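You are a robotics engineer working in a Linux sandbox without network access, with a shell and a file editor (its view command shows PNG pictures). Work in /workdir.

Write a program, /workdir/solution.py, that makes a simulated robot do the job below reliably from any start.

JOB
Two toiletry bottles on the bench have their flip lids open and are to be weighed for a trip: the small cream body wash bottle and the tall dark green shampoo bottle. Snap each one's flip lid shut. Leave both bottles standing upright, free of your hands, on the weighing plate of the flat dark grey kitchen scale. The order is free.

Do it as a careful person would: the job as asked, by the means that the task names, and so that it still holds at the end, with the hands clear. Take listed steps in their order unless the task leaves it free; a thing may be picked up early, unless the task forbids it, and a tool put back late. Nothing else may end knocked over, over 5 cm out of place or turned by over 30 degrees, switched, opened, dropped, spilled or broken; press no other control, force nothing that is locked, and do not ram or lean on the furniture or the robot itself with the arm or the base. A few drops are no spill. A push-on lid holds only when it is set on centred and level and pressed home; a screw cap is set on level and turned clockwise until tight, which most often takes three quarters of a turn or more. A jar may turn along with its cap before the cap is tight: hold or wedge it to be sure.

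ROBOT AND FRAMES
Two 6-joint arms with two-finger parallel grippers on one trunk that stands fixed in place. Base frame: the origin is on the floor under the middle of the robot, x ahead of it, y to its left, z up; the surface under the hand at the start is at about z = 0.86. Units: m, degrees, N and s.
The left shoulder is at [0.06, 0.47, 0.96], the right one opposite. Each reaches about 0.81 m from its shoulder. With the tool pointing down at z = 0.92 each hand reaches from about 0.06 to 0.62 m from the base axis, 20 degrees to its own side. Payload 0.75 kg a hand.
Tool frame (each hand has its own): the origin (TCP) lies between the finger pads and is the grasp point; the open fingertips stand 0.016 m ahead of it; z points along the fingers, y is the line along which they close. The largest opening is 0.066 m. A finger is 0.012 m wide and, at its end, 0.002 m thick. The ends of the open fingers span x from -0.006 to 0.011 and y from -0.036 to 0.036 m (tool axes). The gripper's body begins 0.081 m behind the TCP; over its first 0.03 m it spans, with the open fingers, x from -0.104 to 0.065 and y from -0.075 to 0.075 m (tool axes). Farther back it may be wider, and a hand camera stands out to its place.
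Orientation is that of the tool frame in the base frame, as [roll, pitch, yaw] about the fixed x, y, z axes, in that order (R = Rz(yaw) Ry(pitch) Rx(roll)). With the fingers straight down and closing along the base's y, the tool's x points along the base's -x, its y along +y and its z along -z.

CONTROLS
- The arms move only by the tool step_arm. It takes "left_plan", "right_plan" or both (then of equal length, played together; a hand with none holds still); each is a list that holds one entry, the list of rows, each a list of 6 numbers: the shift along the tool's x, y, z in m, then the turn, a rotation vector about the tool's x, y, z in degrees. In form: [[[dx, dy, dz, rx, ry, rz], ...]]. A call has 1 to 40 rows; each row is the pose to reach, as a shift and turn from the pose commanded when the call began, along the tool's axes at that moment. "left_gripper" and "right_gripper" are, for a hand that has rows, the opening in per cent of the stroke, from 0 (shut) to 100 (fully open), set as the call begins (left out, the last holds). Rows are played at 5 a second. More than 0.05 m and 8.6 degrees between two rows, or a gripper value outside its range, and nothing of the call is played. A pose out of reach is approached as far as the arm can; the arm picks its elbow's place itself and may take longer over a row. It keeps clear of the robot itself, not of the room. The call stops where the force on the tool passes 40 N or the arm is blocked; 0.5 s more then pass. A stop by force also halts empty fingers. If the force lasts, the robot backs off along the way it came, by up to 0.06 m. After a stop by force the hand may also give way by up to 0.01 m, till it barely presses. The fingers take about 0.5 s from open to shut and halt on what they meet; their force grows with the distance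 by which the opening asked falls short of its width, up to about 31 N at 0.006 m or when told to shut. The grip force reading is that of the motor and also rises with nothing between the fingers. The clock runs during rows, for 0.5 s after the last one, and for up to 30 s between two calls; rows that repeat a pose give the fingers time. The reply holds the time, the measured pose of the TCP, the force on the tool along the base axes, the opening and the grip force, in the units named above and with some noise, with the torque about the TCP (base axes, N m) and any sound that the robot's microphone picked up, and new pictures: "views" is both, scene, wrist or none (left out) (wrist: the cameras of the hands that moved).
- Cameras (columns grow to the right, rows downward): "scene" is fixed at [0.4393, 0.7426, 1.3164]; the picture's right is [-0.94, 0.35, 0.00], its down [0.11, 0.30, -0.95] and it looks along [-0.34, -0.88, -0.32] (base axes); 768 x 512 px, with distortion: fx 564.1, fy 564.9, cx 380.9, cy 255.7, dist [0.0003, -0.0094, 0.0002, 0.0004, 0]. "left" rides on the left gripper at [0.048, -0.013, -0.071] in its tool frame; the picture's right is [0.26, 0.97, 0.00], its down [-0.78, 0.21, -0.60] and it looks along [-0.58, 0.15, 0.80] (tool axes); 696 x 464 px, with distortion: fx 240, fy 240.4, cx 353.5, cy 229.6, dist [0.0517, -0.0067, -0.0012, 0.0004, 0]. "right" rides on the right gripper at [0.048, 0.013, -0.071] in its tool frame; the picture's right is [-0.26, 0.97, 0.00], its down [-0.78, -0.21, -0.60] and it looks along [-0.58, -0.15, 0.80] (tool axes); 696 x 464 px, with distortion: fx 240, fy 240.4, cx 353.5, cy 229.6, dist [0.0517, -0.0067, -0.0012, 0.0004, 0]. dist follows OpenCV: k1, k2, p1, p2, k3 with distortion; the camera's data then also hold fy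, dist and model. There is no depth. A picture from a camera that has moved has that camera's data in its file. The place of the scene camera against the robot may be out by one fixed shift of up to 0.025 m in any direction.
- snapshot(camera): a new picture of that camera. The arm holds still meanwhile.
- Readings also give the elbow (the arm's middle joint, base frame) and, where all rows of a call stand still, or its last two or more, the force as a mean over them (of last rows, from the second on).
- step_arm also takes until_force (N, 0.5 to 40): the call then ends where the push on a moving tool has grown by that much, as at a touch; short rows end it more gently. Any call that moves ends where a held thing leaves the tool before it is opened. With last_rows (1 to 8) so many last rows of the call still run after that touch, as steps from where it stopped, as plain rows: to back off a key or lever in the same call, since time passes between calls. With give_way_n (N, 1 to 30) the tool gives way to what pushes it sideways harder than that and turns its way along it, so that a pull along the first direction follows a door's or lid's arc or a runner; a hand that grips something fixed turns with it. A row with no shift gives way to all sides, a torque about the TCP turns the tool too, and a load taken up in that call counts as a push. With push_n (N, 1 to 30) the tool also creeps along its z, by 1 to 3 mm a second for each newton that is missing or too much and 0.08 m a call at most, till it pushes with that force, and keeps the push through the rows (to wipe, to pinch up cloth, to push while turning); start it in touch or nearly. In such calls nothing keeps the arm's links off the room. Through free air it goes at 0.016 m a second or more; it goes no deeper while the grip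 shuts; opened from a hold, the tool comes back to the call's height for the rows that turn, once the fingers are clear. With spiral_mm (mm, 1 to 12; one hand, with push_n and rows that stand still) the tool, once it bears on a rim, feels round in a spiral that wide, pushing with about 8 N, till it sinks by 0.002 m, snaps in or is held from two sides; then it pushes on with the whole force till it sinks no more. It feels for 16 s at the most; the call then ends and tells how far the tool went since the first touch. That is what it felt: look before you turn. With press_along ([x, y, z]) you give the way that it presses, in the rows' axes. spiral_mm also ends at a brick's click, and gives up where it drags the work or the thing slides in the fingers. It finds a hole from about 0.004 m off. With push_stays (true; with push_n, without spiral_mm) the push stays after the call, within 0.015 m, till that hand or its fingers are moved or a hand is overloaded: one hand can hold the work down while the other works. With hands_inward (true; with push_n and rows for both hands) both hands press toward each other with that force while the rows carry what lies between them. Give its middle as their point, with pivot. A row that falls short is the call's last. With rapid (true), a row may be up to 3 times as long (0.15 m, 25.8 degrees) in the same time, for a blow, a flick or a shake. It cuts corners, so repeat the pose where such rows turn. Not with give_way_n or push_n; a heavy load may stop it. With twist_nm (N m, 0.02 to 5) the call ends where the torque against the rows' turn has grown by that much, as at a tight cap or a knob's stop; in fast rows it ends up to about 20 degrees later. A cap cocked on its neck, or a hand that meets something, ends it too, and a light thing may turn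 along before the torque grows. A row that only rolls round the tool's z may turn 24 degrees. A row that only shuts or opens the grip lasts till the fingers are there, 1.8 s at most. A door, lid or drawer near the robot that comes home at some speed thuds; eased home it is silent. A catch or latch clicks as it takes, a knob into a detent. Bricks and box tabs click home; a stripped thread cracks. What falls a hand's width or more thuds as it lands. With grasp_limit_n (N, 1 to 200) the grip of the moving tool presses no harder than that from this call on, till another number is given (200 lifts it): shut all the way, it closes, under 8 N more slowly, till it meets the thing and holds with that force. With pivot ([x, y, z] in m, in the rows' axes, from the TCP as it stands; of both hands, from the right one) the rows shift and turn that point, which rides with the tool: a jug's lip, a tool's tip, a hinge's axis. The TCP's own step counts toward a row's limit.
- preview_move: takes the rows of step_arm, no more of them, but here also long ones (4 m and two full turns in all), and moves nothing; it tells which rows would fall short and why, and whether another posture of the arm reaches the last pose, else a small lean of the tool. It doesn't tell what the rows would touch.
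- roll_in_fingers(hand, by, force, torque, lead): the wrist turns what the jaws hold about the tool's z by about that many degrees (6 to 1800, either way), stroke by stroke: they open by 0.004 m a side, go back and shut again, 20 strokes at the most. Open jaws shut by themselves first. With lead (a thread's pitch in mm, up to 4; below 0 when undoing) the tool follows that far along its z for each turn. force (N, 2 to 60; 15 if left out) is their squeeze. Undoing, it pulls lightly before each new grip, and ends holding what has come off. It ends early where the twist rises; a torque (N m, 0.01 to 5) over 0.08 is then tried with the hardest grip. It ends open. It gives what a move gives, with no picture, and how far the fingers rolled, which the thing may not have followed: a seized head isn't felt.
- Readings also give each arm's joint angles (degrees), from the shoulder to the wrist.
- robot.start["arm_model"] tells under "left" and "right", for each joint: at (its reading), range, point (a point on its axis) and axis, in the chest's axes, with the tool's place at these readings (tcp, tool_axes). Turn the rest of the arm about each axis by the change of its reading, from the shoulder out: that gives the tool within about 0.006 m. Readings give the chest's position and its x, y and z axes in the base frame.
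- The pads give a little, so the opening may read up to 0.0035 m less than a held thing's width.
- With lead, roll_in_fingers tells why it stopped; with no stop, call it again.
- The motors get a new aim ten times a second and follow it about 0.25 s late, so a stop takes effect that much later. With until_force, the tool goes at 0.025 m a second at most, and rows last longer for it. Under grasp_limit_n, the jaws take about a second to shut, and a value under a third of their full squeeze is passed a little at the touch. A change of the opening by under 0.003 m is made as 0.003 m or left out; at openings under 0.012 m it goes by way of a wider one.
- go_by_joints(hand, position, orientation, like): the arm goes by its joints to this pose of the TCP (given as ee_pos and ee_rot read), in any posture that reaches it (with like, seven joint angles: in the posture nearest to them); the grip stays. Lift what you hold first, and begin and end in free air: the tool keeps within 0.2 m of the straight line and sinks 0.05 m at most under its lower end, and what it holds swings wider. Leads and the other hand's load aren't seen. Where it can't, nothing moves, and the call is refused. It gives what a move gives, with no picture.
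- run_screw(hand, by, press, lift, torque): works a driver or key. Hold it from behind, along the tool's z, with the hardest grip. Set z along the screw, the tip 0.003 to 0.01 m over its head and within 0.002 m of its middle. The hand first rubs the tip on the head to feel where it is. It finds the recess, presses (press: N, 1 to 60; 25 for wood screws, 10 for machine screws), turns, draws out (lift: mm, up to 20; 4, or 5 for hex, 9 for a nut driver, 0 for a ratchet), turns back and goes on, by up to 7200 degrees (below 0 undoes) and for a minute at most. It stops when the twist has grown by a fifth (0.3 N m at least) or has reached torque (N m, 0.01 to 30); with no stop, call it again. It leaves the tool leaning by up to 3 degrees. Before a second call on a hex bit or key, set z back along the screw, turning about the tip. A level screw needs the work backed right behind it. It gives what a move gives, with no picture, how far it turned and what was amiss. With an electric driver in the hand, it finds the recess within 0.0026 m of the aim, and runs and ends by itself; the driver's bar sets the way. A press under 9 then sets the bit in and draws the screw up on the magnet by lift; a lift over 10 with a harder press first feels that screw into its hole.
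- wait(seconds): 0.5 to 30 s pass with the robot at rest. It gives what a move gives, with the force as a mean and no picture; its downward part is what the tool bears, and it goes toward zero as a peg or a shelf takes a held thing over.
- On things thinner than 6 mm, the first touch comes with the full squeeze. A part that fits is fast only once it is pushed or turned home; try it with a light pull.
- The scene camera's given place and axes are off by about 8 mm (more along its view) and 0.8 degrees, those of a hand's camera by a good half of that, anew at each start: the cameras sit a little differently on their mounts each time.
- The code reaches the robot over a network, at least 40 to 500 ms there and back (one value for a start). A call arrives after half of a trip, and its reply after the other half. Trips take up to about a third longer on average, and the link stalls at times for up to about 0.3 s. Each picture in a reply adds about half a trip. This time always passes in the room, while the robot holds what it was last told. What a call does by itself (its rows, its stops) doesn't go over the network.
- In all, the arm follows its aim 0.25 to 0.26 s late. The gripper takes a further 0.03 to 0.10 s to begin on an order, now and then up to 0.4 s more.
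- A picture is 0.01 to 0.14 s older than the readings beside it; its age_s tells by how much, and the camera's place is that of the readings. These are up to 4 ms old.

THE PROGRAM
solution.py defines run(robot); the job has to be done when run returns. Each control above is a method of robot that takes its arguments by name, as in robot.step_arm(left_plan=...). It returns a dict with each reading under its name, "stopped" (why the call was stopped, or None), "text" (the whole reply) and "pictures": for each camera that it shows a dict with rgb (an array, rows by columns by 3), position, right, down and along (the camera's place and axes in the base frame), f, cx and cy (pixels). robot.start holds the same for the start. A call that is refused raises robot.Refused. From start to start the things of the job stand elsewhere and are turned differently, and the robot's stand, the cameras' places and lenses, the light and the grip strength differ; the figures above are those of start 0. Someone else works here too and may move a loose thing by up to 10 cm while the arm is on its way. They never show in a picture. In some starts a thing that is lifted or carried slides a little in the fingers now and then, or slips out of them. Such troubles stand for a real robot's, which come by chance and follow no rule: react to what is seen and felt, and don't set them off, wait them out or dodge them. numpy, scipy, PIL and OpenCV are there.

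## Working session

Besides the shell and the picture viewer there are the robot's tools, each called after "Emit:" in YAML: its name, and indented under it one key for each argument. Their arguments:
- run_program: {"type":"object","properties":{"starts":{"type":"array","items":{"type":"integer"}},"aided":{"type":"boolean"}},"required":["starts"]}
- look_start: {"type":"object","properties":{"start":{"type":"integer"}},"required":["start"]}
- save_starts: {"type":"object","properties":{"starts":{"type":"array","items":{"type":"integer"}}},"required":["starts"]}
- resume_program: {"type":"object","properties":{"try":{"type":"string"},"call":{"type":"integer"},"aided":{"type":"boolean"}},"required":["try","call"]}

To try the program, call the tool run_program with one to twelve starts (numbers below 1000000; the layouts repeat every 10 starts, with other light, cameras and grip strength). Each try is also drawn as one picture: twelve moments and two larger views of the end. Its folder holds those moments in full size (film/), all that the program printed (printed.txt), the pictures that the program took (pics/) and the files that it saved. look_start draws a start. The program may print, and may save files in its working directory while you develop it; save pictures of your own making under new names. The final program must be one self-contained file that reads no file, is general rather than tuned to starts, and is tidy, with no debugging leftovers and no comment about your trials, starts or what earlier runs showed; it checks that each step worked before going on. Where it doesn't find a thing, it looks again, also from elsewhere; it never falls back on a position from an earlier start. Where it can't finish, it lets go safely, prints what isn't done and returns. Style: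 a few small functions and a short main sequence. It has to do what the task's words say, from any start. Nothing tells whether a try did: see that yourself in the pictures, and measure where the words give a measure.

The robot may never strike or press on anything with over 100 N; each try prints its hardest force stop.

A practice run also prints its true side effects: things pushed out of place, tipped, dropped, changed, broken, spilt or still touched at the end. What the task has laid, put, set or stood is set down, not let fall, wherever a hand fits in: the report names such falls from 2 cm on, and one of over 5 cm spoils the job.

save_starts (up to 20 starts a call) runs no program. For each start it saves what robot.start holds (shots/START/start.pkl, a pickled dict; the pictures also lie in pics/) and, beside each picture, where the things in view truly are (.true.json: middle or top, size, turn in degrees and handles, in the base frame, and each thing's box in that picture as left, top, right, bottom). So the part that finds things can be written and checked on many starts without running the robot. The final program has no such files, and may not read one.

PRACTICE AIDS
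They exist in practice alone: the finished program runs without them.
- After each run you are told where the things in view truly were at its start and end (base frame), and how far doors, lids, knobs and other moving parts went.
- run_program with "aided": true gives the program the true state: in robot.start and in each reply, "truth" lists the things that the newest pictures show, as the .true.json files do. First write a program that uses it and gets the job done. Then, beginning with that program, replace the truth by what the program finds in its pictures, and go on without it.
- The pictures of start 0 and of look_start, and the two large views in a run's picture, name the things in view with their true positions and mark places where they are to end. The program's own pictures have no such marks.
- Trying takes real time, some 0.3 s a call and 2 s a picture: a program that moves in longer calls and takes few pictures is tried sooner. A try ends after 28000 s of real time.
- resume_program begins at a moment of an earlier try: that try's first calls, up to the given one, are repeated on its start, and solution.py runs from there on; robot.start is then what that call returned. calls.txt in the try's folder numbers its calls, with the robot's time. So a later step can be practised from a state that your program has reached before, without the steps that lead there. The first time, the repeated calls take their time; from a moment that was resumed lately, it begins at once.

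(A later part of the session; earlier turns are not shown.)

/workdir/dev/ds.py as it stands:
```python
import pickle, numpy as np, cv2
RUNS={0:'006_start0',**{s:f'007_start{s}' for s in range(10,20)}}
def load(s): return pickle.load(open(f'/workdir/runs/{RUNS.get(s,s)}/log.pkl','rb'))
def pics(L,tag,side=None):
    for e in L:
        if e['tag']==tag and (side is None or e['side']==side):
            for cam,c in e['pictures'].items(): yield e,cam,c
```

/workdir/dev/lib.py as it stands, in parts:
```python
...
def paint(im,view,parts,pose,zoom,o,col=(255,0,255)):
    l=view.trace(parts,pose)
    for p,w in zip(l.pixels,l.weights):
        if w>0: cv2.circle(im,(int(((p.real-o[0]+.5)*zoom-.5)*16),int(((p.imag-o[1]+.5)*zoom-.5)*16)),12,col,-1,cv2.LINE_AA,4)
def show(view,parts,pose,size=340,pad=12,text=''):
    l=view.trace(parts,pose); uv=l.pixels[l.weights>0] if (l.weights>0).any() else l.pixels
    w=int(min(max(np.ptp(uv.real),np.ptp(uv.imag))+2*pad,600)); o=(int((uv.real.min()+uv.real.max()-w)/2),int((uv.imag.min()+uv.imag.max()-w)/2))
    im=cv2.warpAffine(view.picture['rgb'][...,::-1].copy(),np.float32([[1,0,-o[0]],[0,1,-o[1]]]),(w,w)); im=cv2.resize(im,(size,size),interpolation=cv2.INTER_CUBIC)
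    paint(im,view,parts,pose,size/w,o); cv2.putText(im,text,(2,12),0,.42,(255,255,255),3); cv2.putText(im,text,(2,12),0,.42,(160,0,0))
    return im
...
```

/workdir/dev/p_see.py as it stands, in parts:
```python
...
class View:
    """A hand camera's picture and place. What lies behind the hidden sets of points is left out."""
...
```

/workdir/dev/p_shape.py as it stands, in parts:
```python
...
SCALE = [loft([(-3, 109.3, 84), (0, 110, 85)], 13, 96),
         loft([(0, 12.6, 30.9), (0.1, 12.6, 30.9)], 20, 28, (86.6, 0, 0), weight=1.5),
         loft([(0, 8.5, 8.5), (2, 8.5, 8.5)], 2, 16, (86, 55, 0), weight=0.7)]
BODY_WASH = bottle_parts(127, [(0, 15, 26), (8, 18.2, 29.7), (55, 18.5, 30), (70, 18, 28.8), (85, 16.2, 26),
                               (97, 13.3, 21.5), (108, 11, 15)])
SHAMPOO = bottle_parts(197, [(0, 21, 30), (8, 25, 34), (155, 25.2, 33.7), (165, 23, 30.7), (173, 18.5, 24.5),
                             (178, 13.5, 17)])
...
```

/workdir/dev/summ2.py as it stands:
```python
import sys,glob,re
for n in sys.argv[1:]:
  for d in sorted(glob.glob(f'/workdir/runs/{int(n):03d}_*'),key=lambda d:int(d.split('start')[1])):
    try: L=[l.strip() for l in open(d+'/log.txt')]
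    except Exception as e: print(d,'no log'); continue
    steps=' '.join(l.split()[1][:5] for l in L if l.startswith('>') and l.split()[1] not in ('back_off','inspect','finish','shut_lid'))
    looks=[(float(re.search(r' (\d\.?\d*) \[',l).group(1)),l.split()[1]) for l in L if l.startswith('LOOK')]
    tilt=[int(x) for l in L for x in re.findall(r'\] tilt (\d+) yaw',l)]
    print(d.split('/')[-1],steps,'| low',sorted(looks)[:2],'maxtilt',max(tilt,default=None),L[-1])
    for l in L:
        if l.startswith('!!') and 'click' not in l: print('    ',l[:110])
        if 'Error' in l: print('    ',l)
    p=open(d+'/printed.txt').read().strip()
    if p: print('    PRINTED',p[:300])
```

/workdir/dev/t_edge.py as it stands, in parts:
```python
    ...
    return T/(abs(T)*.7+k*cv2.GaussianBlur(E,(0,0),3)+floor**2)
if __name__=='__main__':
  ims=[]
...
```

Emit:
run_program:
  starts: [31,32,33,34,35,36,37,38,39]
  aided: true

```text
start 31: the program ran to its end; ended at 331 s after 188 calls; force stops 0; side effects: none; picture: runs/010_start31/film.png
truly, at the start (base frame, m): body wash bottle flip lid middle [0.353, 0.393, 1.002], turned to 110.0 degrees (shut 0.0, open 150.0); body wash bottle middle [0.331, 0.402, 0.923], turned -111.0 degrees; kitchen scale pan top [0.4, 0.122, 0.878], turned 180.0 degrees; shampoo bottle flip lid middle [0.341, -0.058, 1.072], turned to 110.0 degrees (shut 0.0, open 150.0); shampoo bottle middle [0.365, -0.058, 0.958], turned 89.0 degrees; kitchen scale tare button middle [0.345, 0.226, 0.879], slid to -0.0 (shut 0.0, open 0.002); kitchen scale middle [0.4, 0.14, 0.869], turned 180.0 degrees; clothespin middle [0.533, -0.321, 0.869], turned -89.0 degrees; clothespin jaw middle [0.553, -0.322, 0.869], turned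 to -0.0 degrees (shut 0.0, open 14.0); clothespin middle [0.561, -0.325, 0.869], turned -88.0 degrees; clothespin jaw middle [0.581, -0.317, 0.869], turned to -0.0 degrees (shut 0.0, open 14.0); clothespin middle [0.589, -0.32, 0.869], turned -87.0 degrees; clothespin jaw middle [0.609, -0.32, 0.869], turned to -0.0 degrees (shut 0.0, open 14.0); peg tray middle [0.58, -0.275, 0.872], turned -90.0 degrees
truly, at the end (base frame, m): body wash bottle flip lid middle [0.434, 0.152, 1.009], turned to -0.0 degrees (shut 0.0, open 150.0); body wash bottle middle [0.434, 0.152, 0.941], turned -105.0 degrees; kitchen scale pan top [0.4, 0.122, 0.878], turned 180.0 degrees; shampoo bottle flip lid middle [0.374, 0.096, 1.079], turned to -0.0 degrees (shut 0.0, open 150.0); shampoo bottle middle [0.374, 0.096, 0.976], turned 109.0 degrees; kitchen scale tare button middle [0.345, 0.226, 0.879], slid to -0.0 (shut 0.0, open 0.002); kitchen scale middle [0.4, 0.14, 0.869], turned 180.0 degrees
truly, parts that move: body wash bottle flip lid turns from 0 (shut) to 150 (open) degrees: 110 at the start, -0 to 110 on the way, -0 at the end; shampoo bottle flip lid turns from 0 (shut) to 150 (open) degrees: 110 at the start, -0 to 110 on the way, -0 at the end; kitchen scale tare button slides from 0 (shut) to 2 (open) mm: -0 at the start, -0 to -0 on the way, -0 at the end; clothespin jaw turns from 0 (shut) to 14 (open) degrees: -0 at the start, -0 to -0 on the way, -0 at the end; clothespin jaw turns from 0 (shut) to 14 (open) degrees: -0 at the start, -0 to -0 on the way, -0 at the end; clothespin jaw turns from 0 (shut) to 14 (open) degrees: -0 at the start, -0 to -0 on the way, -0 at the end; clothespin jaw turns from 0 (shut) to 14 (open) degrees: -0 at the start, -0 to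 -0 on the way, -0 at the end; clothespin jaw turns from 0 (shut) to 14 (open) degrees: -0 at the start, -0 to -0 on the way, -0 at the end

start 32: the program ran to its end; ended at 457 s after 264 calls; force stops 0; side effects: none; picture: runs/010_start32/film.png
truly, at the start (base frame, m): body wash bottle flip lid middle [0.403, 0.31, 1.002], turned to 110.0 degrees (shut 0.0, open 150.0); body wash bottle middle [0.379, 0.313, 0.923], turned -97.0 degrees; kitchen scale pan top [0.4, 0.072, 0.878], turned 180.0 degrees; shampoo bottle flip lid middle [0.354, -0.094, 1.072], turned to 110.0 degrees (shut 0.0, open 150.0); shampoo bottle middle [0.338, -0.076, 0.958], turned -138.0 degrees; kitchen scale tare button middle [0.345, 0.176, 0.879], slid to -0.0 (shut 0.0, open 0.002); clothespin jaw middle [0.525, -0.368, 0.869], turned to -0.0 degrees (shut 0.0, open 14.0); clothespin middle [0.533, -0.371, 0.869], turned -89.0 degrees; clothespin jaw middle [0.553, -0.372, 0.869], turned to -0.0 degrees (shut 0.0, open 14.0); kitchen scale middle [0.4, 0.09, 0.869], turned 180.0 degrees; clothespin middle [0.561, -0.375, 0.869], turned -88.0 degrees; clothespin jaw middle [0.581, -0.367, 0.869], turned to -0.0 degrees (shut 0.0, open 14.0); clothespin middle [0.533, -0.28, 0.869], turned -86.0 degrees; clothespin middle [0.589, -0.37, 0.869], turned -87.0 degrees; peg tray middle [0.58, -0.325, 0.872], turned -90.0 degrees; clothespin jaw middle [0.553, -0.272, 0.869], turned to -0.0 degrees (shut 0.0, open 14.0)
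truly, at the end (base frame, m): body wash bottle flip lid middle [0.378, 0.313, 0.991], turned to -0.0 degrees (shut 0.0, open 150.0); body wash bottle middle [0.379, 0.313, 0.923], turned -97.0 degrees; kitchen scale pan top [0.4, 0.072, 0.878], turned -180.0 degrees; shampoo bottle flip lid middle [0.371, 0.047, 1.079], turned to 0.0 degrees (shut 0.0, open 150.0); shampoo bottle middle [0.371, 0.047, 0.976], turned -176.0 degrees; kitchen scale tare button middle [0.345, 0.176, 0.879], slid to -0.0 (shut 0.0, open 0.002)
truly, parts that move: body wash bottle flip lid turns from 0 (shut) to 150 (open) degrees: 110 at the start, -0 to 110 on the way, -0 at the end; shampoo bottle flip lid turns from 0 (shut) to 150 (open) degrees: 110 at the start, -0 to 110 on the way, 0 at the end; kitchen scale tare button slides from 0 (shut) to 2 (open) mm: -0 at the start, -0 to -0 on the way, -0 at the end; clothespin jaw turns from 0 (shut) to 14 (open) degrees: -0 at the start, -0 to -0 on the way, -0 at the end; clothespin jaw turns from 0 (shut) to 14 (open) degrees: -0 at the start, -0 to -0 on the way, -0 at the end; clothespin jaw turns from 0 (shut) to 14 (open) degrees: -0 at the start, -0 to -0 on the way, -0 at the end; clothespin jaw turns from 0 (shut) to 14 (open) degrees: -0 at the start, -0 to -0 on the way, -0 at the end; clothespin jaw turns from 0 (shut) to 14 (open) degrees: -0 at the start, -0 to -0 on the way, -0 at the end

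start 33: the program ran to its end; ended at 294 s after 144 calls; force stops 0; side effects: none; picture: runs/010_start33/film.png
truly, at the start (base frame, m): body wash bottle flip lid middle [0.389, 0.384, 1.002], turned to 110.0 degrees (shut 0.0, open 150.0); body wash bottle middle [0.413, 0.382, 0.923], turned 85.0 degrees; kitchen scale pan top [0.4, 0.172, 0.878], turned 180.0 degrees; shampoo bottle flip lid middle [0.386, -0.117, 1.072], turned to 110.0 degrees (shut 0.0, open 150.0); shampoo bottle middle [0.408, -0.108, 0.958], turned 112.0 degrees; kitchen scale tare button middle [0.345, 0.276, 0.879], slid to -0.0 (shut 0.0, open 0.002); kitchen scale middle [0.4, 0.19, 0.869], turned 180.0 degrees; clothespin jaw middle [0.525, -0.268, 0.869], turned to -0.0 degrees (shut 0.0, open 14.0); clothespin middle [0.533, -0.271, 0.869], turned -89.0 degrees; clothespin jaw middle [0.553, -0.272, 0.869], turned to -0.0 degrees (shut 0.0, open 14.0); clothespin middle [0.561, -0.275, 0.869], turned -88.0 degrees; laundry pod middle [0.548, 0.078, 0.873], turned -92.0 degrees
truly, at the end (base frame, m): body wash bottle flip lid middle [0.44, 0.195, 1.009], turned to -0.0 degrees (shut 0.0, open 150.0); body wash bottle middle [0.44, 0.196, 0.941], turned 64.0 degrees; kitchen scale pan top [0.4, 0.172, 0.878], turned 180.0 degrees; shampoo bottle flip lid middle [0.371, 0.144, 1.079], turned to -0.0 degrees (shut 0.0, open 150.0); shampoo bottle middle [0.371, 0.143, 0.976], turned 143.0 degrees; kitchen scale tare button middle [0.345, 0.276, 0.879], slid to -0.0 (shut 0.0, open 0.002); kitchen scale middle [0.4, 0.19, 0.869], turned 180.0 degrees
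truly, parts that move: body wash bottle flip lid turns from 0 (shut) to 150 (open) degrees: 110 at the start, -0 to 110 on the way, -0 at the end; shampoo bottle flip lid turns from 0 (shut) to 150 (open) degrees: 110 at the start, -0 to 110 on the way, -0 at the end; kitchen scale tare button slides from 0 (shut) to 2 (open) mm: -0 at the start, -0 to -0 on the way, -0 at the end; clothespin jaw turns from 0 (shut) to 14 (open) degrees: -0 at the start, -0 to -0 on the way, -0 at the end; clothespin jaw turns from 0 (shut) to 14 (open) degrees: -0 at the start, -0 to -0 on the way, -0 at the end; clothespin jaw turns from 0 (shut) to 14 (open) degrees: -0 at the start, -0 to -0 on the way, -0 at the end; clothespin jaw turns from 0 (shut) to 14 (open) degrees: -0 at the start, -0 to -0 on the way, -0 at the end; clothespin jaw turns from 0 (shut) to 14 (open) degrees: -0 at the start, -0 to -0 on the way, -0 at the end

start 34: the program ran to its end; ended at 265 s after 156 calls; force stops 0; side effects: none; picture: runs/010_start34/film.png
truly, at the start (base frame, m): body wash bottle flip lid middle [0.322, 0.362, 1.002], turned to 110.0 degrees (shut 0.0, open 150.0); body wash bottle middle [0.315, 0.339, 0.923], turned -17.0 degrees; kitchen scale pan top [0.35, 0.022, 0.878], turned 180.0 degrees; shampoo bottle flip lid middle [0.355, -0.142, 1.072], turned to 110.0 degrees (shut 0.0, open 150.0); shampoo bottle middle [0.359, -0.166, 0.958], turned 10.0 degrees; kitchen scale tare button middle [0.295, 0.126, 0.879], slid to -0.0 (shut 0.0, open 0.002); clothespin jaw middle [0.475, -0.418, 0.869], turned to -0.0 degrees (shut 0.0, open 14.0); clothespin middle [0.483, -0.421, 0.869], turned -89.0 degrees; clothespin jaw middle [0.503,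 -0.422, 0.869], turned to -0.0 degrees (shut 0.0, open 14.0); clothespin middle [0.511, -0.425, 0.869], turned -88.0 degrees; kitchen scale middle [0.35, 0.04, 0.869], turned 180.0 degrees; clothespin jaw middle [0.475, -0.327, 0.869], turned to -0.0 degrees (shut 0.0, open 14.0); clothespin middle [0.483, -0.33, 0.869], turned -86.0 degrees; clothespin jaw middle [0.531, -0.417, 0.869], turned to -0.0 degrees (shut 0.0, open 14.0); clothespin middle [0.539, -0.42, 0.869], turned -87.0 degrees; clothespin jaw middle [0.503, -0.322, 0.869], turned to -0.0 degrees (shut 0.0, open 14.0)
truly, at the end (base frame, m): body wash bottle flip lid middle [0.326, 0.049, 1.009], turned to -0.0 degrees (shut 0.0, open 150.0); body wash bottle middle [0.326, 0.049, 0.941], turned -3.0 degrees; kitchen scale pan top [0.35, 0.022, 0.878], turned -180.0 degrees; shampoo bottle flip lid middle [0.38, -0.006, 1.079], turned to -0.0 degrees (shut 0.0, open 150.0); shampoo bottle middle [0.38, -0.005, 0.976], turned -11.0 degrees; kitchen scale tare button middle [0.295, 0.126, 0.879], slid to -0.0 (shut 0.0, open 0.002)
truly, parts that move: body wash bottle flip lid turns from 0 (shut) to 150 (open) degrees: 110 at the start, -0 to 110 on the way, -0 at the end; shampoo bottle flip lid turns from 0 (shut) to 150 (open) degrees: 110 at the start, -0 to 110 on the way, -0 at the end; kitchen scale tare button slides from 0 (shut) to 2 (open) mm: -0 at the start, -0 to -0 on the way, -0 at the end; clothespin jaw turns from 0 (shut) to 14 (open) degrees: -0 at the start, -0 to -0 on the way, -0 at the end; clothespin jaw turns from 0 (shut) to 14 (open) degrees: -0 at the start, -0 to -0 on the way, -0 at the end; clothespin jaw turns from 0 (shut) to 14 (open) degrees: -0 at the start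, -0 to -0 on the way, -0 at the end; clothespin jaw turns from 0 (shut) to 14 (open) degrees: -0 at the start, -0 to -0 on the way, -0 at the end; clothespin jaw turns from 0 (shut) to 14 (open) degrees: -0 at the start, -0 to -0 on the way, -0 at the end

start 35: the program ran to its end; ended at 189 s after 83 calls; force stops 0; side effects: none; picture: runs/010_start35/film.png
truly, at the start (base frame, m): body wash bottle flip lid middle [0.471, 0.261, 1.002], turned to 110.0 degrees (shut 0.0, open 150.0); body wash bottle middle [0.447, 0.256, 0.923], turned -79.0 degrees; kitchen scale pan top [0.4, 0.072, 0.878], turned 180.0 degrees; shampoo bottle flip lid middle [0.299, -0.214, 1.072], turned to 110.0 degrees (shut 0.0, open 150.0); shampoo bottle middle [0.321, -0.204, 0.958], turned 115.0 degrees; kitchen scale tare button middle [0.345, 0.176, 0.879], slid to -0.0 (shut 0.0, open 0.002); kitchen scale middle [0.4, 0.09, 0.869], turned 180.0 degrees; clothespin jaw middle [0.525, -0.368, 0.869], turned to -0.0 degrees (shut 0.0, open 14.0); clothespin middle [0.533, -0.371, 0.869], turned -89.0 degrees; clothespin jaw middle [0.553, -0.372, 0.869], turned to -0.0 degrees (shut 0.0, open 14.0); clothespin middle [0.561, -0.375, 0.869], turned -88.0 degrees; clothespin jaw middle [0.525, -0.277, 0.869], turned to -0.0 degrees (shut 0.0, open 14.0); clothespin jaw middle [0.581, -0.367, 0.869], turned to -0.0 degrees (shut 0.0, open 14.0); clothespin middle [0.533, -0.28, 0.869], turned -86.0 degrees; clothespin middle [0.589, -0.37, 0.869], turned -87.0 degrees; peg tray middle [0.58, -0.325, 0.872], turned -90.0 degrees
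truly, at the end (base frame, m): body wash bottle flip lid middle [0.446, 0.256, 0.991], turned to 0.0 degrees (shut 0.0, open 150.0); body wash bottle middle [0.446, 0.256, 0.923], turned -80.0 degrees; kitchen scale pan top [0.4, 0.072, 0.878], turned 180.0 degrees; shampoo bottle flip lid middle [0.299, -0.214, 1.072], turned to 110.0 degrees (shut 0.0, open 150.0); shampoo bottle middle [0.321, -0.204, 0.958], turned 115.0 degrees; kitchen scale tare button middle [0.345, 0.176, 0.879], slid to -0.0 (shut 0.0, open 0.002); kitchen scale middle [0.4, 0.09, 0.869], turned 180.0 degrees; tea towel middle [0.628, 0.191, 0.861], its own corners [[0.511, 0.33, 0.861], [0.503, 0.075, 0.861], [0.728, 0.061, 0.861], [0.736, 0.315, 0.867]], 100% lying open; yellow washcloth middle [0.593, 0.463, 0.863], its own corners [[0.498, 0.55, 0.863], [0.505, 0.373, 0.863], [0.682, 0.379, 0.864], [0.676, 0.555, 0.863]], 100% lying open; laundry pod middle [0.548, -0.022, 0.873], turned -92.0 degrees; laundry pod middle [0.594, -0.022, 0.873], turned -97.0 degrees; laundry pod middle [0.548, -0.075, 0.873], turned -84.0 degrees; pod tub middle [0.58, -0.075, 0.875], turned -90.0 degrees; laundry pod middle [0.594, -0.076, 0.873], turned -86.0 degrees; rechargeable battery middle [0.56, 0.627, 0.889], turned -90.0 degrees; rechargeable battery middle [0.6, 0.627, 0.889], turned -90.0 degrees
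truly, parts that move: body wash bottle flip lid turns from 0 (shut) to 150 (open) degrees: 110 at the start, 0 to 110 on the way, 0 at the end; shampoo bottle flip lid turns from 0 (shut) to 150 (open) degrees: 110 at the start, 110 to 110 on the way, 110 at the end; kitchen scale tare button slides from 0 (shut) to 2 (open) mm: -0 at the start, -0 to -0 on the way, -0 at the end; clothespin jaw turns from 0 (shut) to 14 (open) degrees: -0 at the start, -0 to -0 on the way, -0 at the end; clothespin jaw turns from 0 (shut) to 14 (open) degrees: -0 at the start, -0 to -0 on the way, -0 at the end; clothespin jaw turns from 0 (shut) to 14 (open) degrees: -0 at the start, -0 to -0 on the way, -0 at the end; clothespin jaw turns from 0 (shut) to 14 (open) degrees: -0 at the start, -0 to -0 on the way, -0 at the end; clothespin jaw turns from 0 (shut) to 14 (open) degrees: -0 at the start, -0 to -0 on the way, -0 at the end
Not done: the body wash could not be approached

start 36: the program ran to its end; ended at 366 s after 152 calls; force stops 0; side effects: none; picture: runs/010_start36/film.png
truly, at the start (base frame, m): body wash bottle flip lid middle [0.524, 0.271, 1.002], turned to 110.0 degrees (shut 0.0, open 150.0); body wash bottle middle [0.527, 0.295, 0.923], turned 173.0 degrees; kitchen scale pan top [0.55, 0.022, 0.878], turned 180.0 degrees; shampoo bottle flip lid middle [0.608, -0.28, 1.072], turned to 110.0 degrees (shut 0.0, open 150.0); shampoo bottle middle [0.595, -0.3, 0.958], turned -33.0 degrees
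truly, at the end (base frame, m): body wash bottle flip lid middle [0.527, 0.297, 0.991], turned to -0.0 degrees (shut 0.0, open 150.0); body wash bottle middle [0.527, 0.296, 0.923], turned 173.0 degrees; kitchen scale pan top [0.55, 0.022, 0.878], turned 180.0 degrees; shampoo bottle flip lid middle [0.608, -0.28, 1.072], turned to 110.0 degrees (shut 0.0, open 150.0); shampoo bottle middle [0.595, -0.3, 0.958], turned -33.0 degrees; kitchen scale tare button middle [0.495, 0.126, 0.879], slid to -0.0 (shut 0.0, open 0.002); yellow washcloth middle [0.743, 0.413, 0.863], its own corners [[0.648, 0.5, 0.863], [0.655, 0.323, 0.863], [0.832, 0.329, 0.864], [0.826, 0.505, 0.863]], 100% lying open; rechargeable battery middle [0.71, 0.577, 0.889], turned -90.0 degrees; kitchen scale middle [0.55, 0.04, 0.869], turned 180.0 degrees; rechargeable battery middle [0.71, 0.61, 0.889], turned -90.0 degrees; rechargeable battery middle [0.75, 0.577, 0.889], turned -90.0 degrees; middle bench drawer middle [0.608, 0.275, 0.701], slid to 0.0 (shut 0.0, open 0.36); battery tray middle [0.73, 0.61, 0.869], turned -90.0 degrees; rechargeable battery middle [0.71, 0.643, 0.889], turned -90.0 degrees; rechargeable battery middle [0.75, 0.61, 0.889], turned -90.0 degrees; tea towel middle [0.778, 0.141, 0.861], its own corners [[0.661, 0.28, 0.861], [0.653, 0.025, 0.861], [0.878, 0.011, 0.861], [0.886, 0.265, 0.867]], 100% lying open
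truly, parts that move: body wash bottle flip lid turns from 0 (shut) to 150 (open) degrees: 110 at the start, -0 to 110 on the way, -0 at the end; shampoo bottle flip lid turns from 0 (shut) to 150 (open) degrees: 110 at the start, 110 to 110 on the way, 110 at the end; kitchen scale tare button slides from 0 (shut) to 2 (open) mm: -0 at the start, -0 to -0 on the way, -0 at the end; middle bench drawer slides from 0 (shut) to 360 (open) mm: 0 at the start, 0 to 0 on the way, 0 at the end; clothespin jaw turns from 0 (shut) to 14 (open) degrees: -0 at the start, -0 to -0 on the way, -0 at the end; clothespin jaw turns from 0 (shut) to 14 (open) degrees: -0 at the start, -0 to -0 on the way, -0 at the end; clothespin jaw turns from 0 (shut) to 14 (open) degrees: -0 at the start, -0 to -0 on the way, -0 at the end; clothespin jaw turns from 0 (shut) to 14 (open) degrees: -0 at the start, -0 to -0 on the way, -0 at the end
Not done: the body wash could not be approached

start 37: the program ran to its end; ended at 327 s after 166 calls; force stops 0; side effects: none; picture: runs/010_start37/film.png
truly, at the start (base frame, m): body wash bottle flip lid middle [0.454, 0.334, 1.002], turned to 110.0 degrees (shut 0.0, open 150.0); body wash bottle middle [0.443, 0.312, 0.923], turned -26.0 degrees; kitchen scale pan top [0.45, 0.072, 0.878], turned 180.0 degrees; shampoo bottle flip lid middle [0.474, -0.036, 1.072], turned to 110.0 degrees (shut 0.0, open 150.0); shampoo bottle middle [0.473, -0.06, 0.958], turned -2.0 degrees; kitchen scale tare button middle [0.395, 0.176, 0.879], slid to -0.0 (shut 0.0, open 0.002); clothespin middle [0.583, -0.371, 0.869], turned -89.0 degrees; kitchen scale middle [0.45, 0.09, 0.869], turned 180.0 degrees; clothespin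 jaw middle [0.603, -0.372, 0.869], turned to -0.0 degrees (shut 0.0, open 14.0); clothespin middle [0.611, -0.375, 0.869], turned -88.0 degrees; clothespin middle [0.583, -0.28, 0.869], turned -86.0 degrees
truly, at the end (base frame, m): body wash bottle flip lid middle [0.484, 0.1, 1.009], turned to -0.0 degrees (shut 0.0, open 150.0); body wash bottle middle [0.484, 0.101, 0.941], turned 10.0 degrees; kitchen scale pan top [0.45, 0.072, 0.878], turned 180.0 degrees; shampoo bottle flip lid middle [0.424, 0.043, 1.079], turned to -0.0 degrees (shut 0.0, open 150.0); shampoo bottle middle [0.424, 0.043, 0.976], turned -4.0 degrees; kitchen scale tare button middle [0.395, 0.176, 0.879], slid to -0.0 (shut 0.0, open 0.002)
truly, parts that move: body wash bottle flip lid turns from 0 (shut) to 150 (open) degrees: 110 at the start, -0 to 110 on the way, -0 at the end; shampoo bottle flip lid turns from 0 (shut) to 150 (open) degrees: 110 at the start, -0 to 110 on the way, -0 at the end; kitchen scale tare button slides from 0 (shut) to 2 (open) mm: -0 at the start, -0 to -0 on the way, -0 at the end; clothespin jaw turns from 0 (shut) to 14 (open) degrees: -0 at the start, -0 to -0 on the way, -0 at the end; middle bench drawer slides from 0 (shut) to 360 (open) mm: 0 at the start, 0 to 0 on the way, 0 at the end; clothespin jaw turns from 0 (shut) to 14 (open) degrees: -0 at the start, -0 to -0 on the way, -0 at the end; clothespin jaw turns from 0 (shut) to 14 (open) degrees: -0 at the start, -0 to -0 on the way, -0 at the end; clothespin jaw turns from 0 (shut) to 14 (open) degrees: -0 at the start, -0 to -0 on the way, -0 at the end

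start 38: the program ran to its end; ended at 369 s after 172 calls; force stops 0; side effects: none; picture: runs/010_start38/film.png
truly, at the start (base frame, m): body wash bottle flip lid middle [0.459, 0.1, 1.002], turned to 110.0 degrees (shut 0.0, open 150.0); body wash bottle middle [0.469, 0.122, 0.923], turned 154.0 degrees; kitchen scale pan top [0.5, -0.128, 0.878], turned 180.0 degrees; shampoo bottle flip lid middle [0.464, -0.315, 1.072], turned to 110.0 degrees (shut 0.0, open 150.0); shampoo bottle middle [0.467, -0.291, 0.958], turned 174.0 degrees; kitchen scale tare button middle [0.445, -0.024, 0.879], slid to -0.0 (shut 0.0, open 0.002); kitchen scale middle [0.5, -0.11, 0.869], turned 180.0 degrees
truly, at the end (base frame, m): body wash bottle flip lid middle [0.466, 0.117, 0.991], turned to 0.0 degrees (shut 0.0, open 150.0); body wash bottle middle [0.466, 0.117, 0.923], turned 155.0 degrees; kitchen scale pan top [0.5, -0.128, 0.878], turned 180.0 degrees; shampoo bottle flip lid middle [0.464, -0.315, 1.072], turned to 110.0 degrees (shut 0.0, open 150.0); shampoo bottle middle [0.467, -0.291, 0.958], turned 174.0 degrees; kitchen scale tare button middle [0.445, -0.024, 0.879], slid to -0.0 (shut 0.0, open 0.002); yellow washcloth middle [0.693, 0.263, 0.863], its own corners [[0.598, 0.35, 0.863], [0.605, 0.173, 0.863], [0.782, 0.178, 0.864], [0.776, 0.355, 0.863]], 100% lying open; kitchen scale middle [0.5, -0.11, 0.869], turned 180.0 degrees; middle bench drawer middle [0.558, 0.125, 0.701], slid to 0.0 (shut 0.0, open 0.36); tea towel middle [0.728, -0.009, 0.861], its own corners [[0.611, 0.13, 0.861], [0.602, -0.125, 0.861], [0.828, -0.139, 0.861], [0.836, 0.115, 0.867]], 100% lying open
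truly, parts that move: body wash bottle flip lid turns from 0 (shut) to 150 (open) degrees: 110 at the start, 0 to 110 on the way, 0 at the end; shampoo bottle flip lid turns from 0 (shut) to 150 (open) degrees: 110 at the start, 110 to 110 on the way, 110 at the end; kitchen scale tare button slides from 0 (shut) to 2 (open) mm: -0 at the start, -0 to -0 on the way, -0 at the end; middle bench drawer slides from 0 (shut) to 360 (open) mm: 0 at the start, 0 to 0 on the way, 0 at the end; clothespin jaw turns from 0 (shut) to 14 (open) degrees: -0 at the start, -0 to -0 on the way, -0 at the end; clothespin jaw turns from 0 (shut) to 14 (open) degrees: -0 at the start, -0 to -0 on the way, -0 at the end; clothespin jaw turns from 0 (shut) to 14 (open) degrees: -0 at the start, -0 to -0 on the way, -0 at the end
Not done: the body wash could not be approached

start 39: the program ran to its end; ended at 258 s after 142 calls; force stops 0; side effects: none; picture: runs/010_start39/film.png
truly, at the start (base frame, m): body wash bottle flip lid middle [0.501, 0.257, 1.002], turned to 110.0 degrees (shut 0.0, open 150.0); body wash bottle middle [0.522, 0.269, 0.923], turned 121.0 degrees; kitchen scale pan top [0.5, 0.072, 0.878], turned 180.0 degrees; shampoo bottle flip lid middle [0.512, -0.226, 1.072], turned to 110.0 degrees (shut 0.0, open 150.0); shampoo bottle middle [0.512, -0.202, 0.958], turned -180.0 degrees; kitchen scale tare button middle [0.445, 0.176, 0.879], slid to -0.0 (shut 0.0, open 0.002); clothespin jaw middle [0.625, -0.368, 0.869], turned to -0.0 degrees (shut 0.0, open 14.0)
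truly, at the end (base frame, m): body wash bottle flip lid middle [0.541, 0.095, 1.009], turned to -0.0 degrees (shut 0.0, open 150.0); body wash bottle middle [0.541, 0.095, 0.941], turned 87.0 degrees; kitchen scale pan top [0.5, 0.072, 0.878], turned 180.0 degrees; shampoo bottle flip lid middle [0.478, 0.054, 1.079], turned to -0.0 degrees (shut 0.0, open 150.0); shampoo bottle middle [0.478, 0.054, 0.976], turned 178.0 degrees; kitchen scale tare button middle [0.445, 0.176, 0.879], slid to -0.0 (shut 0.0, open 0.002)
truly, parts that move: body wash bottle flip lid turns from 0 (shut) to 150 (open) degrees: 110 at the start, 0 to 110 on the way, -0 at the end; shampoo bottle flip lid turns from 0 (shut) to 150 (open) degrees: 110 at the start, 0 to 110 on the way, -0 at the end; kitchen scale tare button slides from 0 (shut) to 2 (open) mm: -0 at the start, -0 to -0 on the way, -0 at the end; clothespin jaw turns from 0 (shut) to 14 (open) degrees: -0 at the start, -0 to -0 on the way, -0 at the end; middle bench drawer slides from 0 (shut) to 360 (open) mm: 0 at the start, 0 to 0 on the way, 0 at the end; clothespin jaw turns from 0 (shut) to 14 (open) degrees: -0 at the start, -0 to -0 on the way, -0 at the end; clothespin jaw turns from 0 (shut) to 14 (open) degrees: -0 at the start, -0 to -0 on the way, -0 at the end; clothespin jaw turns from 0 (shut) to 14 (open) degrees: -0 at the start, -0 to -0 on the way, -0 at the end
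```

```bash
cd /workdir; python dev/summ2.py 10; for s in 32 35 36 38; do echo "== $s"; grep -E "LOOK|axes|>" runs/010_start$s/log.txt | sed 's/, /,/g; s/  */ /g; s/ off.*//' | awk '/weigh body/{f=1} f' | head -22| cut -c1-150; done
```

```text
010_start31 disco disco disco appro raise weigh appro trans weigh appro weigh appro trans appro raise press weigh appro trans | low [(0.33, '7'), (0.36, '60')] maxtilt 2 END real 302 cpu 46
     !! left 124.4 stopped in row 8 (left hand): the held thing left the tool; the commanded pose is now the measur
010_start32 disco disco disco appro raise weigh appro weigh appro weigh appro weigh appro weigh appro weigh appro weigh appro appro raise weigh appro trans | low [(0.3, '7'), (0.33, '39')] maxtilt 2 END real 399 cpu 81
010_start33 disco disco disco appro raise press weigh appro trans appro raise weigh appro trans | low [(0.36, '22'), (0.36, '43')] maxtilt 2 END real 261 cpu 40
010_start34 disco disco disco appro raise weigh appro trans appro raise weigh appro weigh appro trans | low [(0.0, '27'), (0.32, '44')] maxtilt 2 END real 267 cpu 43
010_start35 disco disco disco appro raise weigh appro | low [(0.25, '25'), (0.28, '22')] maxtilt 2 END real 205 cpu 61
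    PRINTED Not done: the body wash could not be approached
010_start36 disco disco disco appro raise press weigh appro weigh appro weigh appro | low [(0.36, '8'), (0.37, '20')] maxtilt 0 END real 275 cpu 44
    PRINTED Not done: the body wash could not be approached
010_start37 disco disco disco appro raise weigh appro trans appro raise weigh appro weigh appro trans | low [(0.4, '19'), (0.4, '29')] maxtilt 10 END real 298 cpu 49
010_start38 disco disco disco appro raise press weigh appro weigh appro weigh appro weigh appro | low [(0.38, '15'), (0.38, '7')] maxtilt 3 END real 282 cpu 42
    PRINTED Not done: the body wash could not be approached
010_start39 disco disco disco appro raise weigh appro trans appro raise press weigh appro trans | low [(0.36, '43'), (0.39, '27')] maxtilt 1 END real 242 cpu 37
     !! left 91.5 stopped in row 2 (left hand): the held thing left the tool; the commanded pose is now the measure
== 32
 > weigh body wash
 > inspect scale
 LOOK 18 l scale 0.56 [0.3831,0.0771,0.8752] tilt [-0.1,0.7] yaw 88 lid 110.0 | T [0.4,0.09] yaw 90
 LOOK 19 l scale 0.58 [0.3866,0.0789,0.8749] tilt [-0.5,0.7] yaw 88 lid 110.0 | T [0.4,0.09] yaw 90
 > approach body wash
 axes swing,pitch,roll [0.0,48.0,0.0] lean 0.0 hinge rel 20 strain 0.0
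 LOOK 20 l body wash 0.36 [0.371,0.3027,0.985] tilt [-0.7,-1.7] yaw 351 lid 0.8 | T [0.379,0.313] [0.86,0.987] tilt 0 yaw 353 lid -0.0
 LOOK 21 l body wash 0.38 [0.3722,0.3027,0.9857] tilt [0.6,-0.0] yaw 138 lid 2.5 | T [0.379,0.313] [0.86,0.987] tilt 0 yaw 353 lid -0.0
 axes swing,pitch,roll [-0.0,48.0,-0.0] lean 0.0 hinge rel 166 strain 0.0
 LOOK 22 l body wash 0.37 [0.3726,0.302,0.986] tilt [-0.7,-1.8] yaw 350 lid 0.7 | T [0.379,0.313] [0.86,0.987] tilt 0 yaw 353 lid -0.0
 axes swing,pitch,roll [0.0,48.0,-0.0] lean 0.0 hinge rel 18 strain 0.0
 LOOK 23 l body wash 0.38 [0.3724,0.3021,0.9864] tilt [-0.7,-1.8] yaw 351 lid 0.6 | T [0.379,0.313] [0.86,0.987] tilt 0 yaw 353 lid -0.0
 LOOK 24 l body wash 0.36 [0.3715,0.3029,0.987] tilt [-0.4,-1.4] yaw 351 lid 0.0 | T [0.379,0.313] [0.86,0.987] tilt 0 yaw 353 lid -0.0
 LOOK 25 l body wash 0.35 [0.3719,0.3028,0.9868] tilt [-0.4,-1.3] yaw 351 lid 0.2 | T [0.379,0.313] [0.86,0.987] tilt 0 yaw 353 lid -0.0
 LOOK 26 l body wash 0.39 [0.3726,0.3033,0.9866] tilt [-0.2,0.7] yaw 182 lid 1.9 | T [0.379,0.313] [0.86,0.987] tilt 0 yaw 353 lid -0.0
 > back_off body wash
 LOOK 27 l body wash 0.35 [0.3726,0.3018,0.9864] tilt [-0.3,-1.4] yaw 351 lid 0.5 | T [0.379,0.313] [0.86,0.987] tilt 0 yaw 353 lid -0.0
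 > weigh body wash
 > inspect scale
 LOOK 28 l scale 0.56 [0.3856,0.0771,0.8737] tilt [0.3,1.0] yaw 88 lid 110.0 | T [0.4,0.09] yaw 90
 LOOK 29 l scale 0.57 [0.3888,0.0783,0.8738] tilt [-0.2,0.7] yaw 88 lid 110.0 | T [0.4,0.09] yaw 90
 > approach body wash
== 35
 > weigh body wash
 > inspect scale
 LOOK 20 l scale 0.51 [0.41,0.088,0.8738] tilt [0.4,0.5] yaw 90 lid 110.0 | T [0.4,0.09] yaw 90
 LOOK 21 l scale 0.53 [0.4129,0.0891,0.8738] tilt [0.1,-0.0] yaw 90 lid 110.0 | T [0.4,0.09] yaw 90
 > approach body wash
 axes swing,pitch,roll [15.0,45.0,-0.0] lean 0.0 hinge rel 23 strain 0.0
 LOOK 22 l body wash 0.28 [0.457,0.2593,0.9858] tilt [-0.3,-0.7] yaw 11 lid 1.9 | T [0.446,0.256] [0.86,0.987] tilt 0 yaw 10 lid 0.0
 LOOK 23 l body wash 0.35 [0.4568,0.2596,0.9862] tilt [0.4,0.3] yaw 152 lid 2.3 | T [0.446,0.256] [0.86,0.987] tilt 0 yaw 10 lid 0.0
 axes swing,pitch,roll [-0.0,48.0,-0.0] lean 0.0 hinge rel -180 strain 0.0
 LOOK 24 l body wash 0.31 [0.4566,0.26,0.9876] tilt [-0.4,-0.2] yaw 12 lid 1.2 | T [0.446,0.256] [0.86,0.987] tilt 0 yaw 10 lid 0.0
 axes swing,pitch,roll [17.0,45.0,-0.0] lean -0.0 hinge rel 22 strain 0.0
 LOOK 25 l body wash 0.25 [0.4582,0.2591,0.986] tilt [-0.2,-0.5] yaw 12 lid 1.6 | T [0.446,0.256] [0.86,0.987] tilt 0 yaw 10 lid 0.0
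 LOOK 26 l body wash 0.29 [0.4564,0.2593,0.987] tilt [-0.2,-1.0] yaw 10 lid 0.0 | T [0.446,0.256] [0.86,0.987] tilt 0 yaw 10 lid 0.0
 LOOK 27 l body wash 0.3 [0.4575,0.2597,0.986] tilt [0.5,0.9] yaw 156 lid 2.4 | T [0.446,0.256] [0.86,0.987] tilt 0 yaw 10 lid 0.0
 axes swing,pitch,roll [0.0,48.0,0.0] lean -0.0 hinge rel -176 strain 0.0
 LOOK 28 l body wash 0.32 [0.4568,0.2598,0.9882] tilt [-0.4,-1.0] yaw 11 lid 0.6 | T [0.446,0.256] [0.86,0.987] tilt 0 yaw 10 lid 0.0
 axes swing,pitch,roll [18.0,45.0,-0.0] lean 0.0 hinge rel 21 strain 0.0
 LOOK 29 l body wash 0.3 [0.4585,0.2591,0.9858] tilt [-0.3,-0.5] yaw 12 lid 1.9 | T [0.446,0.256] [0.86,0.987] tilt 0 yaw 10 lid 0.0
 LOOK 30 l body wash 0.31 [0.4575,0.2594,0.9866] tilt [0.6,1.0] yaw 153 lid 2.5 | T [0.446,0.256] [0.86,0.987] tilt 0 yaw 10 lid 0.0
== 36
 > weigh body wash
 > inspect scale
 LOOK 21 l scale 0.55 [0.5582,0.038,0.8742] tilt [0.0,-0.2] yaw 89 lid 110.0 | T [0.55,0.04] yaw 90
 LOOK 22 l scale 0.55 [0.56,0.0404,0.8742] tilt [-0.4,-0.2] yaw 89 lid 110.0 | T [0.55,0.04] yaw 90
 > approach body wash
 axes swing,pitch,roll [-55.0,45.0,0.0] lean -0.0 hinge rel -22 strain 0.0
 LOOK 23 l body wash 0.45 [0.5314,0.3005,0.9882] tilt [-0.2,-0.2] yaw 261 lid 0.0 | T [0.527,0.296] [0.86,0.987] tilt 0 yaw 263 lid -0.0
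 LOOK 24 l body wash 0.42 [0.5312,0.3006,0.9875] tilt [-0.2,-0.4] yaw 82 lid 0.0 | T [0.527,0.296] [0.86,0.987] tilt 0 yaw 263 lid -0.0
 axes swing,pitch,roll [-42.0,45.0,0.0] lean 0.0 hinge rel 144 strain 0.0
 LOOK 25 l body wash 0.41 [0.5311,0.3009,0.9869] tilt [-0.4,-0.3] yaw 263 lid 0.4 | T [0.527,0.296] [0.86,0.987] tilt 0 yaw 263 lid -0.0
 axes swing,pitch,roll [-55.0,45.0,0.0] lean -0.0 hinge rel -22 strain 0.0
 LOOK 26 l body wash 0.42 [0.5309,0.3009,0.9873] tilt [-0.2,-0.1] yaw 262 lid 0.6 | T [0.527,0.296] [0.86,0.987] tilt 0 yaw 263 lid -0.0
 LOOK 27 l body wash 0.43 [0.5309,0.3009,0.987] tilt [-0.2,-0.2] yaw 262 lid 0.0 | T [0.527,0.296] [0.86,0.987] tilt 0 yaw 263 lid -0.0
 LOOK 28 l body wash 0.44 [0.5306,0.3012,0.987] tilt [-0.1,-0.2] yaw 262 lid 0.0 | T [0.527,0.296] [0.86,0.987] tilt 0 yaw 263 lid -0.0
 LOOK 29 l body wash 0.48 [0.5304,0.3013,0.987] tilt [-0.7,-0.2] yaw 264 lid 0.0 | T [0.527,0.296] [0.86,0.987] tilt 0 yaw 263 lid -0.0
 LOOK 30 l body wash 0.41 [0.5298,0.3012,0.9871] tilt [-0.4,-0.3] yaw 82 lid 0.0 | T [0.527,0.296] [0.86,0.987] tilt 0 yaw 263 lid -0.0
 > back_off body wash
 LOOK 31 l body wash 0.46 [0.5302,0.3011,0.9871] tilt [0.1,-0.1] yaw 82 lid 0.0 | T [0.527,0.296] [0.86,0.987] tilt 0 yaw 263 lid -0.0
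 > weigh body wash
 > inspect scale
 LOOK 32 l scale 0.55 [0.5608,0.0426,0.8732] tilt [0.2,-0.1] yaw 90 lid 110.0 | T [0.55,0.04] yaw 90
 LOOK 33 l scale 0.56 [0.5634,0.0444,0.8759] tilt [-0.4,-0.4] yaw 90 lid 110.0 | T [0.55,0.04] yaw 90
== 38
 > weigh body wash
 > inspect scale
 LOOK 19 l scale 0.56 [0.4885,-0.1186,0.8749] tilt [0.1,0.3] yaw 89 lid 110.0 | T [0.5,-0.11] yaw 90
 LOOK 20 l scale 0.53 [0.4955,-0.1138,0.872] tilt [-0.0,0.2] yaw 89 lid 110.0 | T [0.5,-0.11] yaw 90
 > approach body wash
 axes swing,pitch,roll [-50.0,38.0,0.0] lean 0.0 hinge rel -23 strain 0.0
 LOOK 21 l body wash 0.43 [0.456,0.1176,0.9895] tilt [-0.5,0.3] yaw 244 lid 0.0 | T [0.466,0.117] [0.86,0.987] tilt 0 yaw 245 lid 0.0
 LOOK 22 l body wash 0.43 [0.4564,0.1176,0.9881] tilt [-0.7,0.3] yaw 245 lid 0.0 | T [0.466,0.117] [0.86,0.987] tilt 0 yaw 245 lid 0.0
 LOOK 23 l body wash 0.42 [0.4564,0.1176,0.9877] tilt [-0.5,0.3] yaw 245 lid 0.0 | T [0.466,0.117] [0.86,0.987] tilt 0 yaw 245 lid 0.0
 LOOK 24 l body wash 0.41 [0.4558,0.1183,0.987] tilt [-0.9,0.3] yaw 66 lid 0.0 | T [0.466,0.117] [0.86,0.987] tilt 0 yaw 245 lid 0.0
 > back_off body wash
 LOOK 25 l body wash 0.41 [0.456,0.119,0.9876] tilt [-1.0,0.4] yaw 65 lid 0.0 | T [0.466,0.117] [0.86,0.987] tilt 0 yaw 245 lid 0.0
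 > weigh body wash
 > inspect scale
 LOOK 26 l scale 0.57 [0.4963,-0.1133,0.8738] tilt [0.1,-0.2] yaw 91 lid 110.0 | T [0.5,-0.11] yaw 90
 LOOK 27 l scale 0.55 [0.5004,-0.1117,0.8747] tilt [-0.3,-0.3] yaw 90 lid 110.0 | T [0.5,-0.11] yaw 90
 > approach body wash
 axes swing,pitch,roll [-38.0,38.0,0.0] lean -0.0 hinge rel 144 strain 0.0
 LOOK 28 l body wash 0.44 [0.4551,0.1199,0.9871] tilt [-0.2,0.3] yaw 245 lid 0.0 | T [0.466,0.117] [0.86,0.987] tilt 0 yaw 245 lid 0.0
 axes swing,pitch,roll [-50.0,38.0,0.0] lean -0.0 hinge rel -23 strain 0.0
 LOOK 29 l body wash 0.43 [0.4561,0.1193,0.9878] tilt [-0.1,0.4] yaw 244 lid 0.0 | T [0.466,0.117] [0.86,0.987] tilt 0 yaw 245 lid 0.0
 LOOK 30 l body wash 0.44 [0.4558,0.1185,0.9872] tilt [-0.8,0.3] yaw 65 lid 0.0 | T [0.466,0.117] [0.86,0.987] tilt 0 yaw 245 lid 0.0
```

```bash
cd /workdir/dev; cat > lk.py <<'E'
from lib import *
import glob
def entry(run,start,i,_c={}):
    k=(run,start)
    if k not in _c: _c[k]=pickle.load(open(f'/workdir/runs/{int(run):03d}_start{start}/log.pkl','rb'))
    return _c[k] if i is None else _c[k][i]
NP={'body wash':BODY_WASH,'shampoo':SHAMPOO,'scale':SCALE}
def view_of(e): return View(e['picture'],e['eye'],e['axes'],[np.float64(h) for h in e['hidden']])
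if __name__=='__main__':
    ims=[]
    for a in sys.argv[1:]:
        full=a.endswith('f'); run,start,i=map(int,a.rstrip('f').split(':')); e=entry(run,start,i); v=view_of(e); p=e.get('fit'); p=e.get('prior') if p is None else p
        if full or p is None:
            im=cv2.resize(e['picture']['rgb'][...,::-1],(450,300)); im=cv2.copyMakeBorder(im,75,75,0,0,0)
            if p is not None: paint(im,v,NP[e['name']],p,450/696,(0,-116))
            cv2.putText(im,a,(2,12),0,.5,(255,255,255)); ims.append(im)
        else: ims.append(show(v,NP[e['name']],p,450,text=a))
    cv2.imwrite('w.png',mosaic(ims,3))
E
python lk.py 10:35:25 10:35:27 10:36:24 10:36:26 10:34:27f 10:32:39; cd ..; grep -B3 -A8 "LOOK 27" runs/010_start34/log.txt | cut -c1-220; grep -B8 -A12 "tilt 10" runs/010_start37/log.txt | sed 's/, /,/g; s/  */ /g; s/ off.*//' | cut -c1-200 | head -50
```

```text
      HAND 26 [0.2979, 0.3327, 1.0178] tilt [0.6, -0.9] yaw 72 lid 0.0 rel [0.5, -3.5, -0.3] | T [0.315, 0.341] [0.891, 1.018] tilt 1 yaw 74 lid -0.0
      mv l 125.6 [0.304, 0.049, 1.02] err [0.4, 0.7, 0.6] 0.7 w 0.0299 F [-6.0, 14.0, -6.0] T [0.325, 0.053] [0.89, 1.018] tilt 2 yaw 86 lid -0.0
      search 27 scale (np.float64(0.23), '[0.3604, 0.0091, 0.8904] tilt [0.7, -1.3] yaw 267 lid 110.0')
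      LOOK 27 r scale 0 [0.3716, 0.0267, 0.8735] tilt [0.6, -0.0] yaw 87 lid 110.0 | T [0.35, 0.04] yaw 90 off [0.0, 0.0, -0.6, -0.6, 2.2, 1.2]
      HAND 28 [0.3052, 0.0458, 1.0211] tilt [0.2, -0.4] yaw 85 lid 0.0 rel [1.5, -3.2, -0.4] | T [0.325, 0.053] [0.89, 1.018] tilt 2 yaw 86 lid -0.0
      mv l 128.0 [0.303, 0.049, 1.013] err [-1.0, 0.4, -1.4] 0.6 w 0.0299 F [1.0, -2.0, 5.0] T [0.323, 0.053] [0.88, 1.01] tilt 2 yaw 86 lid -0.0
      mv l 129.4 [0.303, 0.049, 1.007] err [1.2, -0.3, 1.9] 0.4 w 0.0299 F [2.0, 1.0, 4.0] T [0.325, 0.051] [0.878, 1.007] tilt 2 yaw 87 lid -0.0
      mv l 131.0 [0.303, 0.049, 1.001] err [1.6, -1.8, 7.2] 1.3 w 0.0299 F [4.0, -3.0, 13.0] T [0.327, 0.049] [0.878, 1.006] tilt 1 yaw 87 lid -0.0
    > back_off body wash
      grip 0.066 0.0658 0.0 T [0.326, 0.049] [0.878, 1.005] tilt 0 yaw 87 lid -0.0
      mv l 135.5 [0.284, 0.081, 1.045] err [-0.7, -1.3, -1.8] 0.4 w 0.0658 F [7.0, -14.0, 0.0] T [0.326, 0.049] [0.878, 1.005] tilt 0 yaw 87 lid -0.0
      LOOK 29 l body wash 0.45 [0.3059, 0.0441, 1.0081] tilt [-1.1, -0.5] yaw 86 lid 0.0 | T [0.326, 0.049] [0.878, 1.005] tilt 0 yaw 87 lid -0.0 off [0.0, -0.7, 0.7, -3.6, 2.3, -0.9]
 mv r 293.4 [0.473,-0.063,1.059] err [-1.4,-1.3,-0.1] 0.1 w 0.0657 F [-14.0,-13.0,-5.0] T [0.473,-0.061] [0.86,1.057] tilt 0 yaw 88 lid -0.0
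 mv r 294.6 [0.473,-0.063,1.059] err [0.7,0.8,0.1] 0.2 w 0.0657 F [-15.0,-13.0,-7.0] T [0.473,-0.061] [0.86,1.057] tilt 0 yaw 88 lid -0.0
 LOOK 56 r shampoo 0.47 [0.4757,-0.0586,1.0572] tilt [0.2,-0.1] yaw 272 lid 0.1 | T [0.473,-0.061] [0.86,1.057] tilt 0 yaw 88 lid -0.0
 grip 0 0.0302 24.9 T [0.473,-0.061] [0.86,1.057] tilt 0 yaw 88 lid -0.0
 > transfer shampoo
 LOOK 57 l scale 0.48 [0.4502,0.0843,0.8738] tilt [-0.2,-0.9] yaw 90 lid 110.0 | T [0.45,0.09] yaw 90
 mv r 300.4 [0.474,-0.062,1.085] err [-1.4,-1.1,-6.2] 0.8 w 0.0302 F [-5.0,-3.0,-13.0] T [0.471,-0.062] [0.878,1.076] tilt 1 yaw 89 lid -0.0
 HAND 58 [0.4747,-0.0598,1.076] tilt [0.2,0.8] yaw 273 lid 0.0 rel [1.2,0.8,-3.2] | T [0.471,-0.062] [0.878,1.076] tilt 1 yaw 89 lid -0.0
 mv r 305.2 [0.425,0.048,1.085] err [0.9,-2.3,-3.0] 0.4 w 0.0302 F [-15.0,-24.0,-15.0] T [0.419,0.032] [0.878,1.085] tilt 10 yaw 85 lid 0.0
 LOOK 59 l scale 0.42 [0.45,0.0841,0.8735] tilt [-1.0,-1.3] yaw 89 lid 110.0 | T [0.45,0.09] yaw 90
 HAND 60 [0.4295,0.0501,1.0787] tilt [-8.5,4.0] yaw 267 lid 0.5 rel [2.2,2.2,-3.7] | T [0.419,0.033] [0.878,1.084] tilt 10 yaw 85 lid 0.0
 mv r 308.2 [0.424,0.046,1.078] err [-0.7,-2.1,1.4] 0.5 w 0.0302 F [14.0,22.0,3.0] T [0.422,0.042] [0.878,1.077] tilt 3 yaw 87 lid 0.1
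 mv r 310.0 [0.424,0.046,1.072] err [0.0,0.1,7.0] 1.2 w 0.0302 F [2.0,1.0,9.0] T [0.424,0.046] [0.878,1.076] tilt 2 yaw 86 lid 0.1
 mv r 312.3 [0.424,0.046,1.066] err [1.1,2.0,13.0] 1.6 w 0.0302 F [10.0,13.0,18.0] T [0.425,0.047] [0.878,1.077] tilt 2 yaw 86 lid -0.0
 > back_off shampoo
 grip 0.066 0.066 0.1 T [0.424,0.043] [0.878,1.075] tilt 0 yaw 86 lid -0.0
 mv r 317.3 [0.398,0.01,1.101] err [0.8,0.7,0.3] 0.3 w 0.066 F [12.0,17.0,3.0] T [0.424,0.043] [0.878,1.075] tilt 0 yaw 86 lid -0.0
 LOOK 61 r shampoo 0.5 [0.4263,0.0462,1.0772] tilt [0.3,-0.5] yaw 269 lid 0.0 | T [0.424,0.043] [0.878,1.075] tilt 0 yaw 86 lid -0.0
 mv r 320.0 [0.391,0.001,1.13] err [-1.1,-2.7,-3.1] 0.3 w 0.066 F [1.0,-0.0,-10.0] 
 mv r 326.4 [0.27,-0.27,1.28] err [1.1,1.4,1.4] 0.7 w 0.066 F [-5.0,-5.0,-14.0] 
END real 298 cpu 49
```

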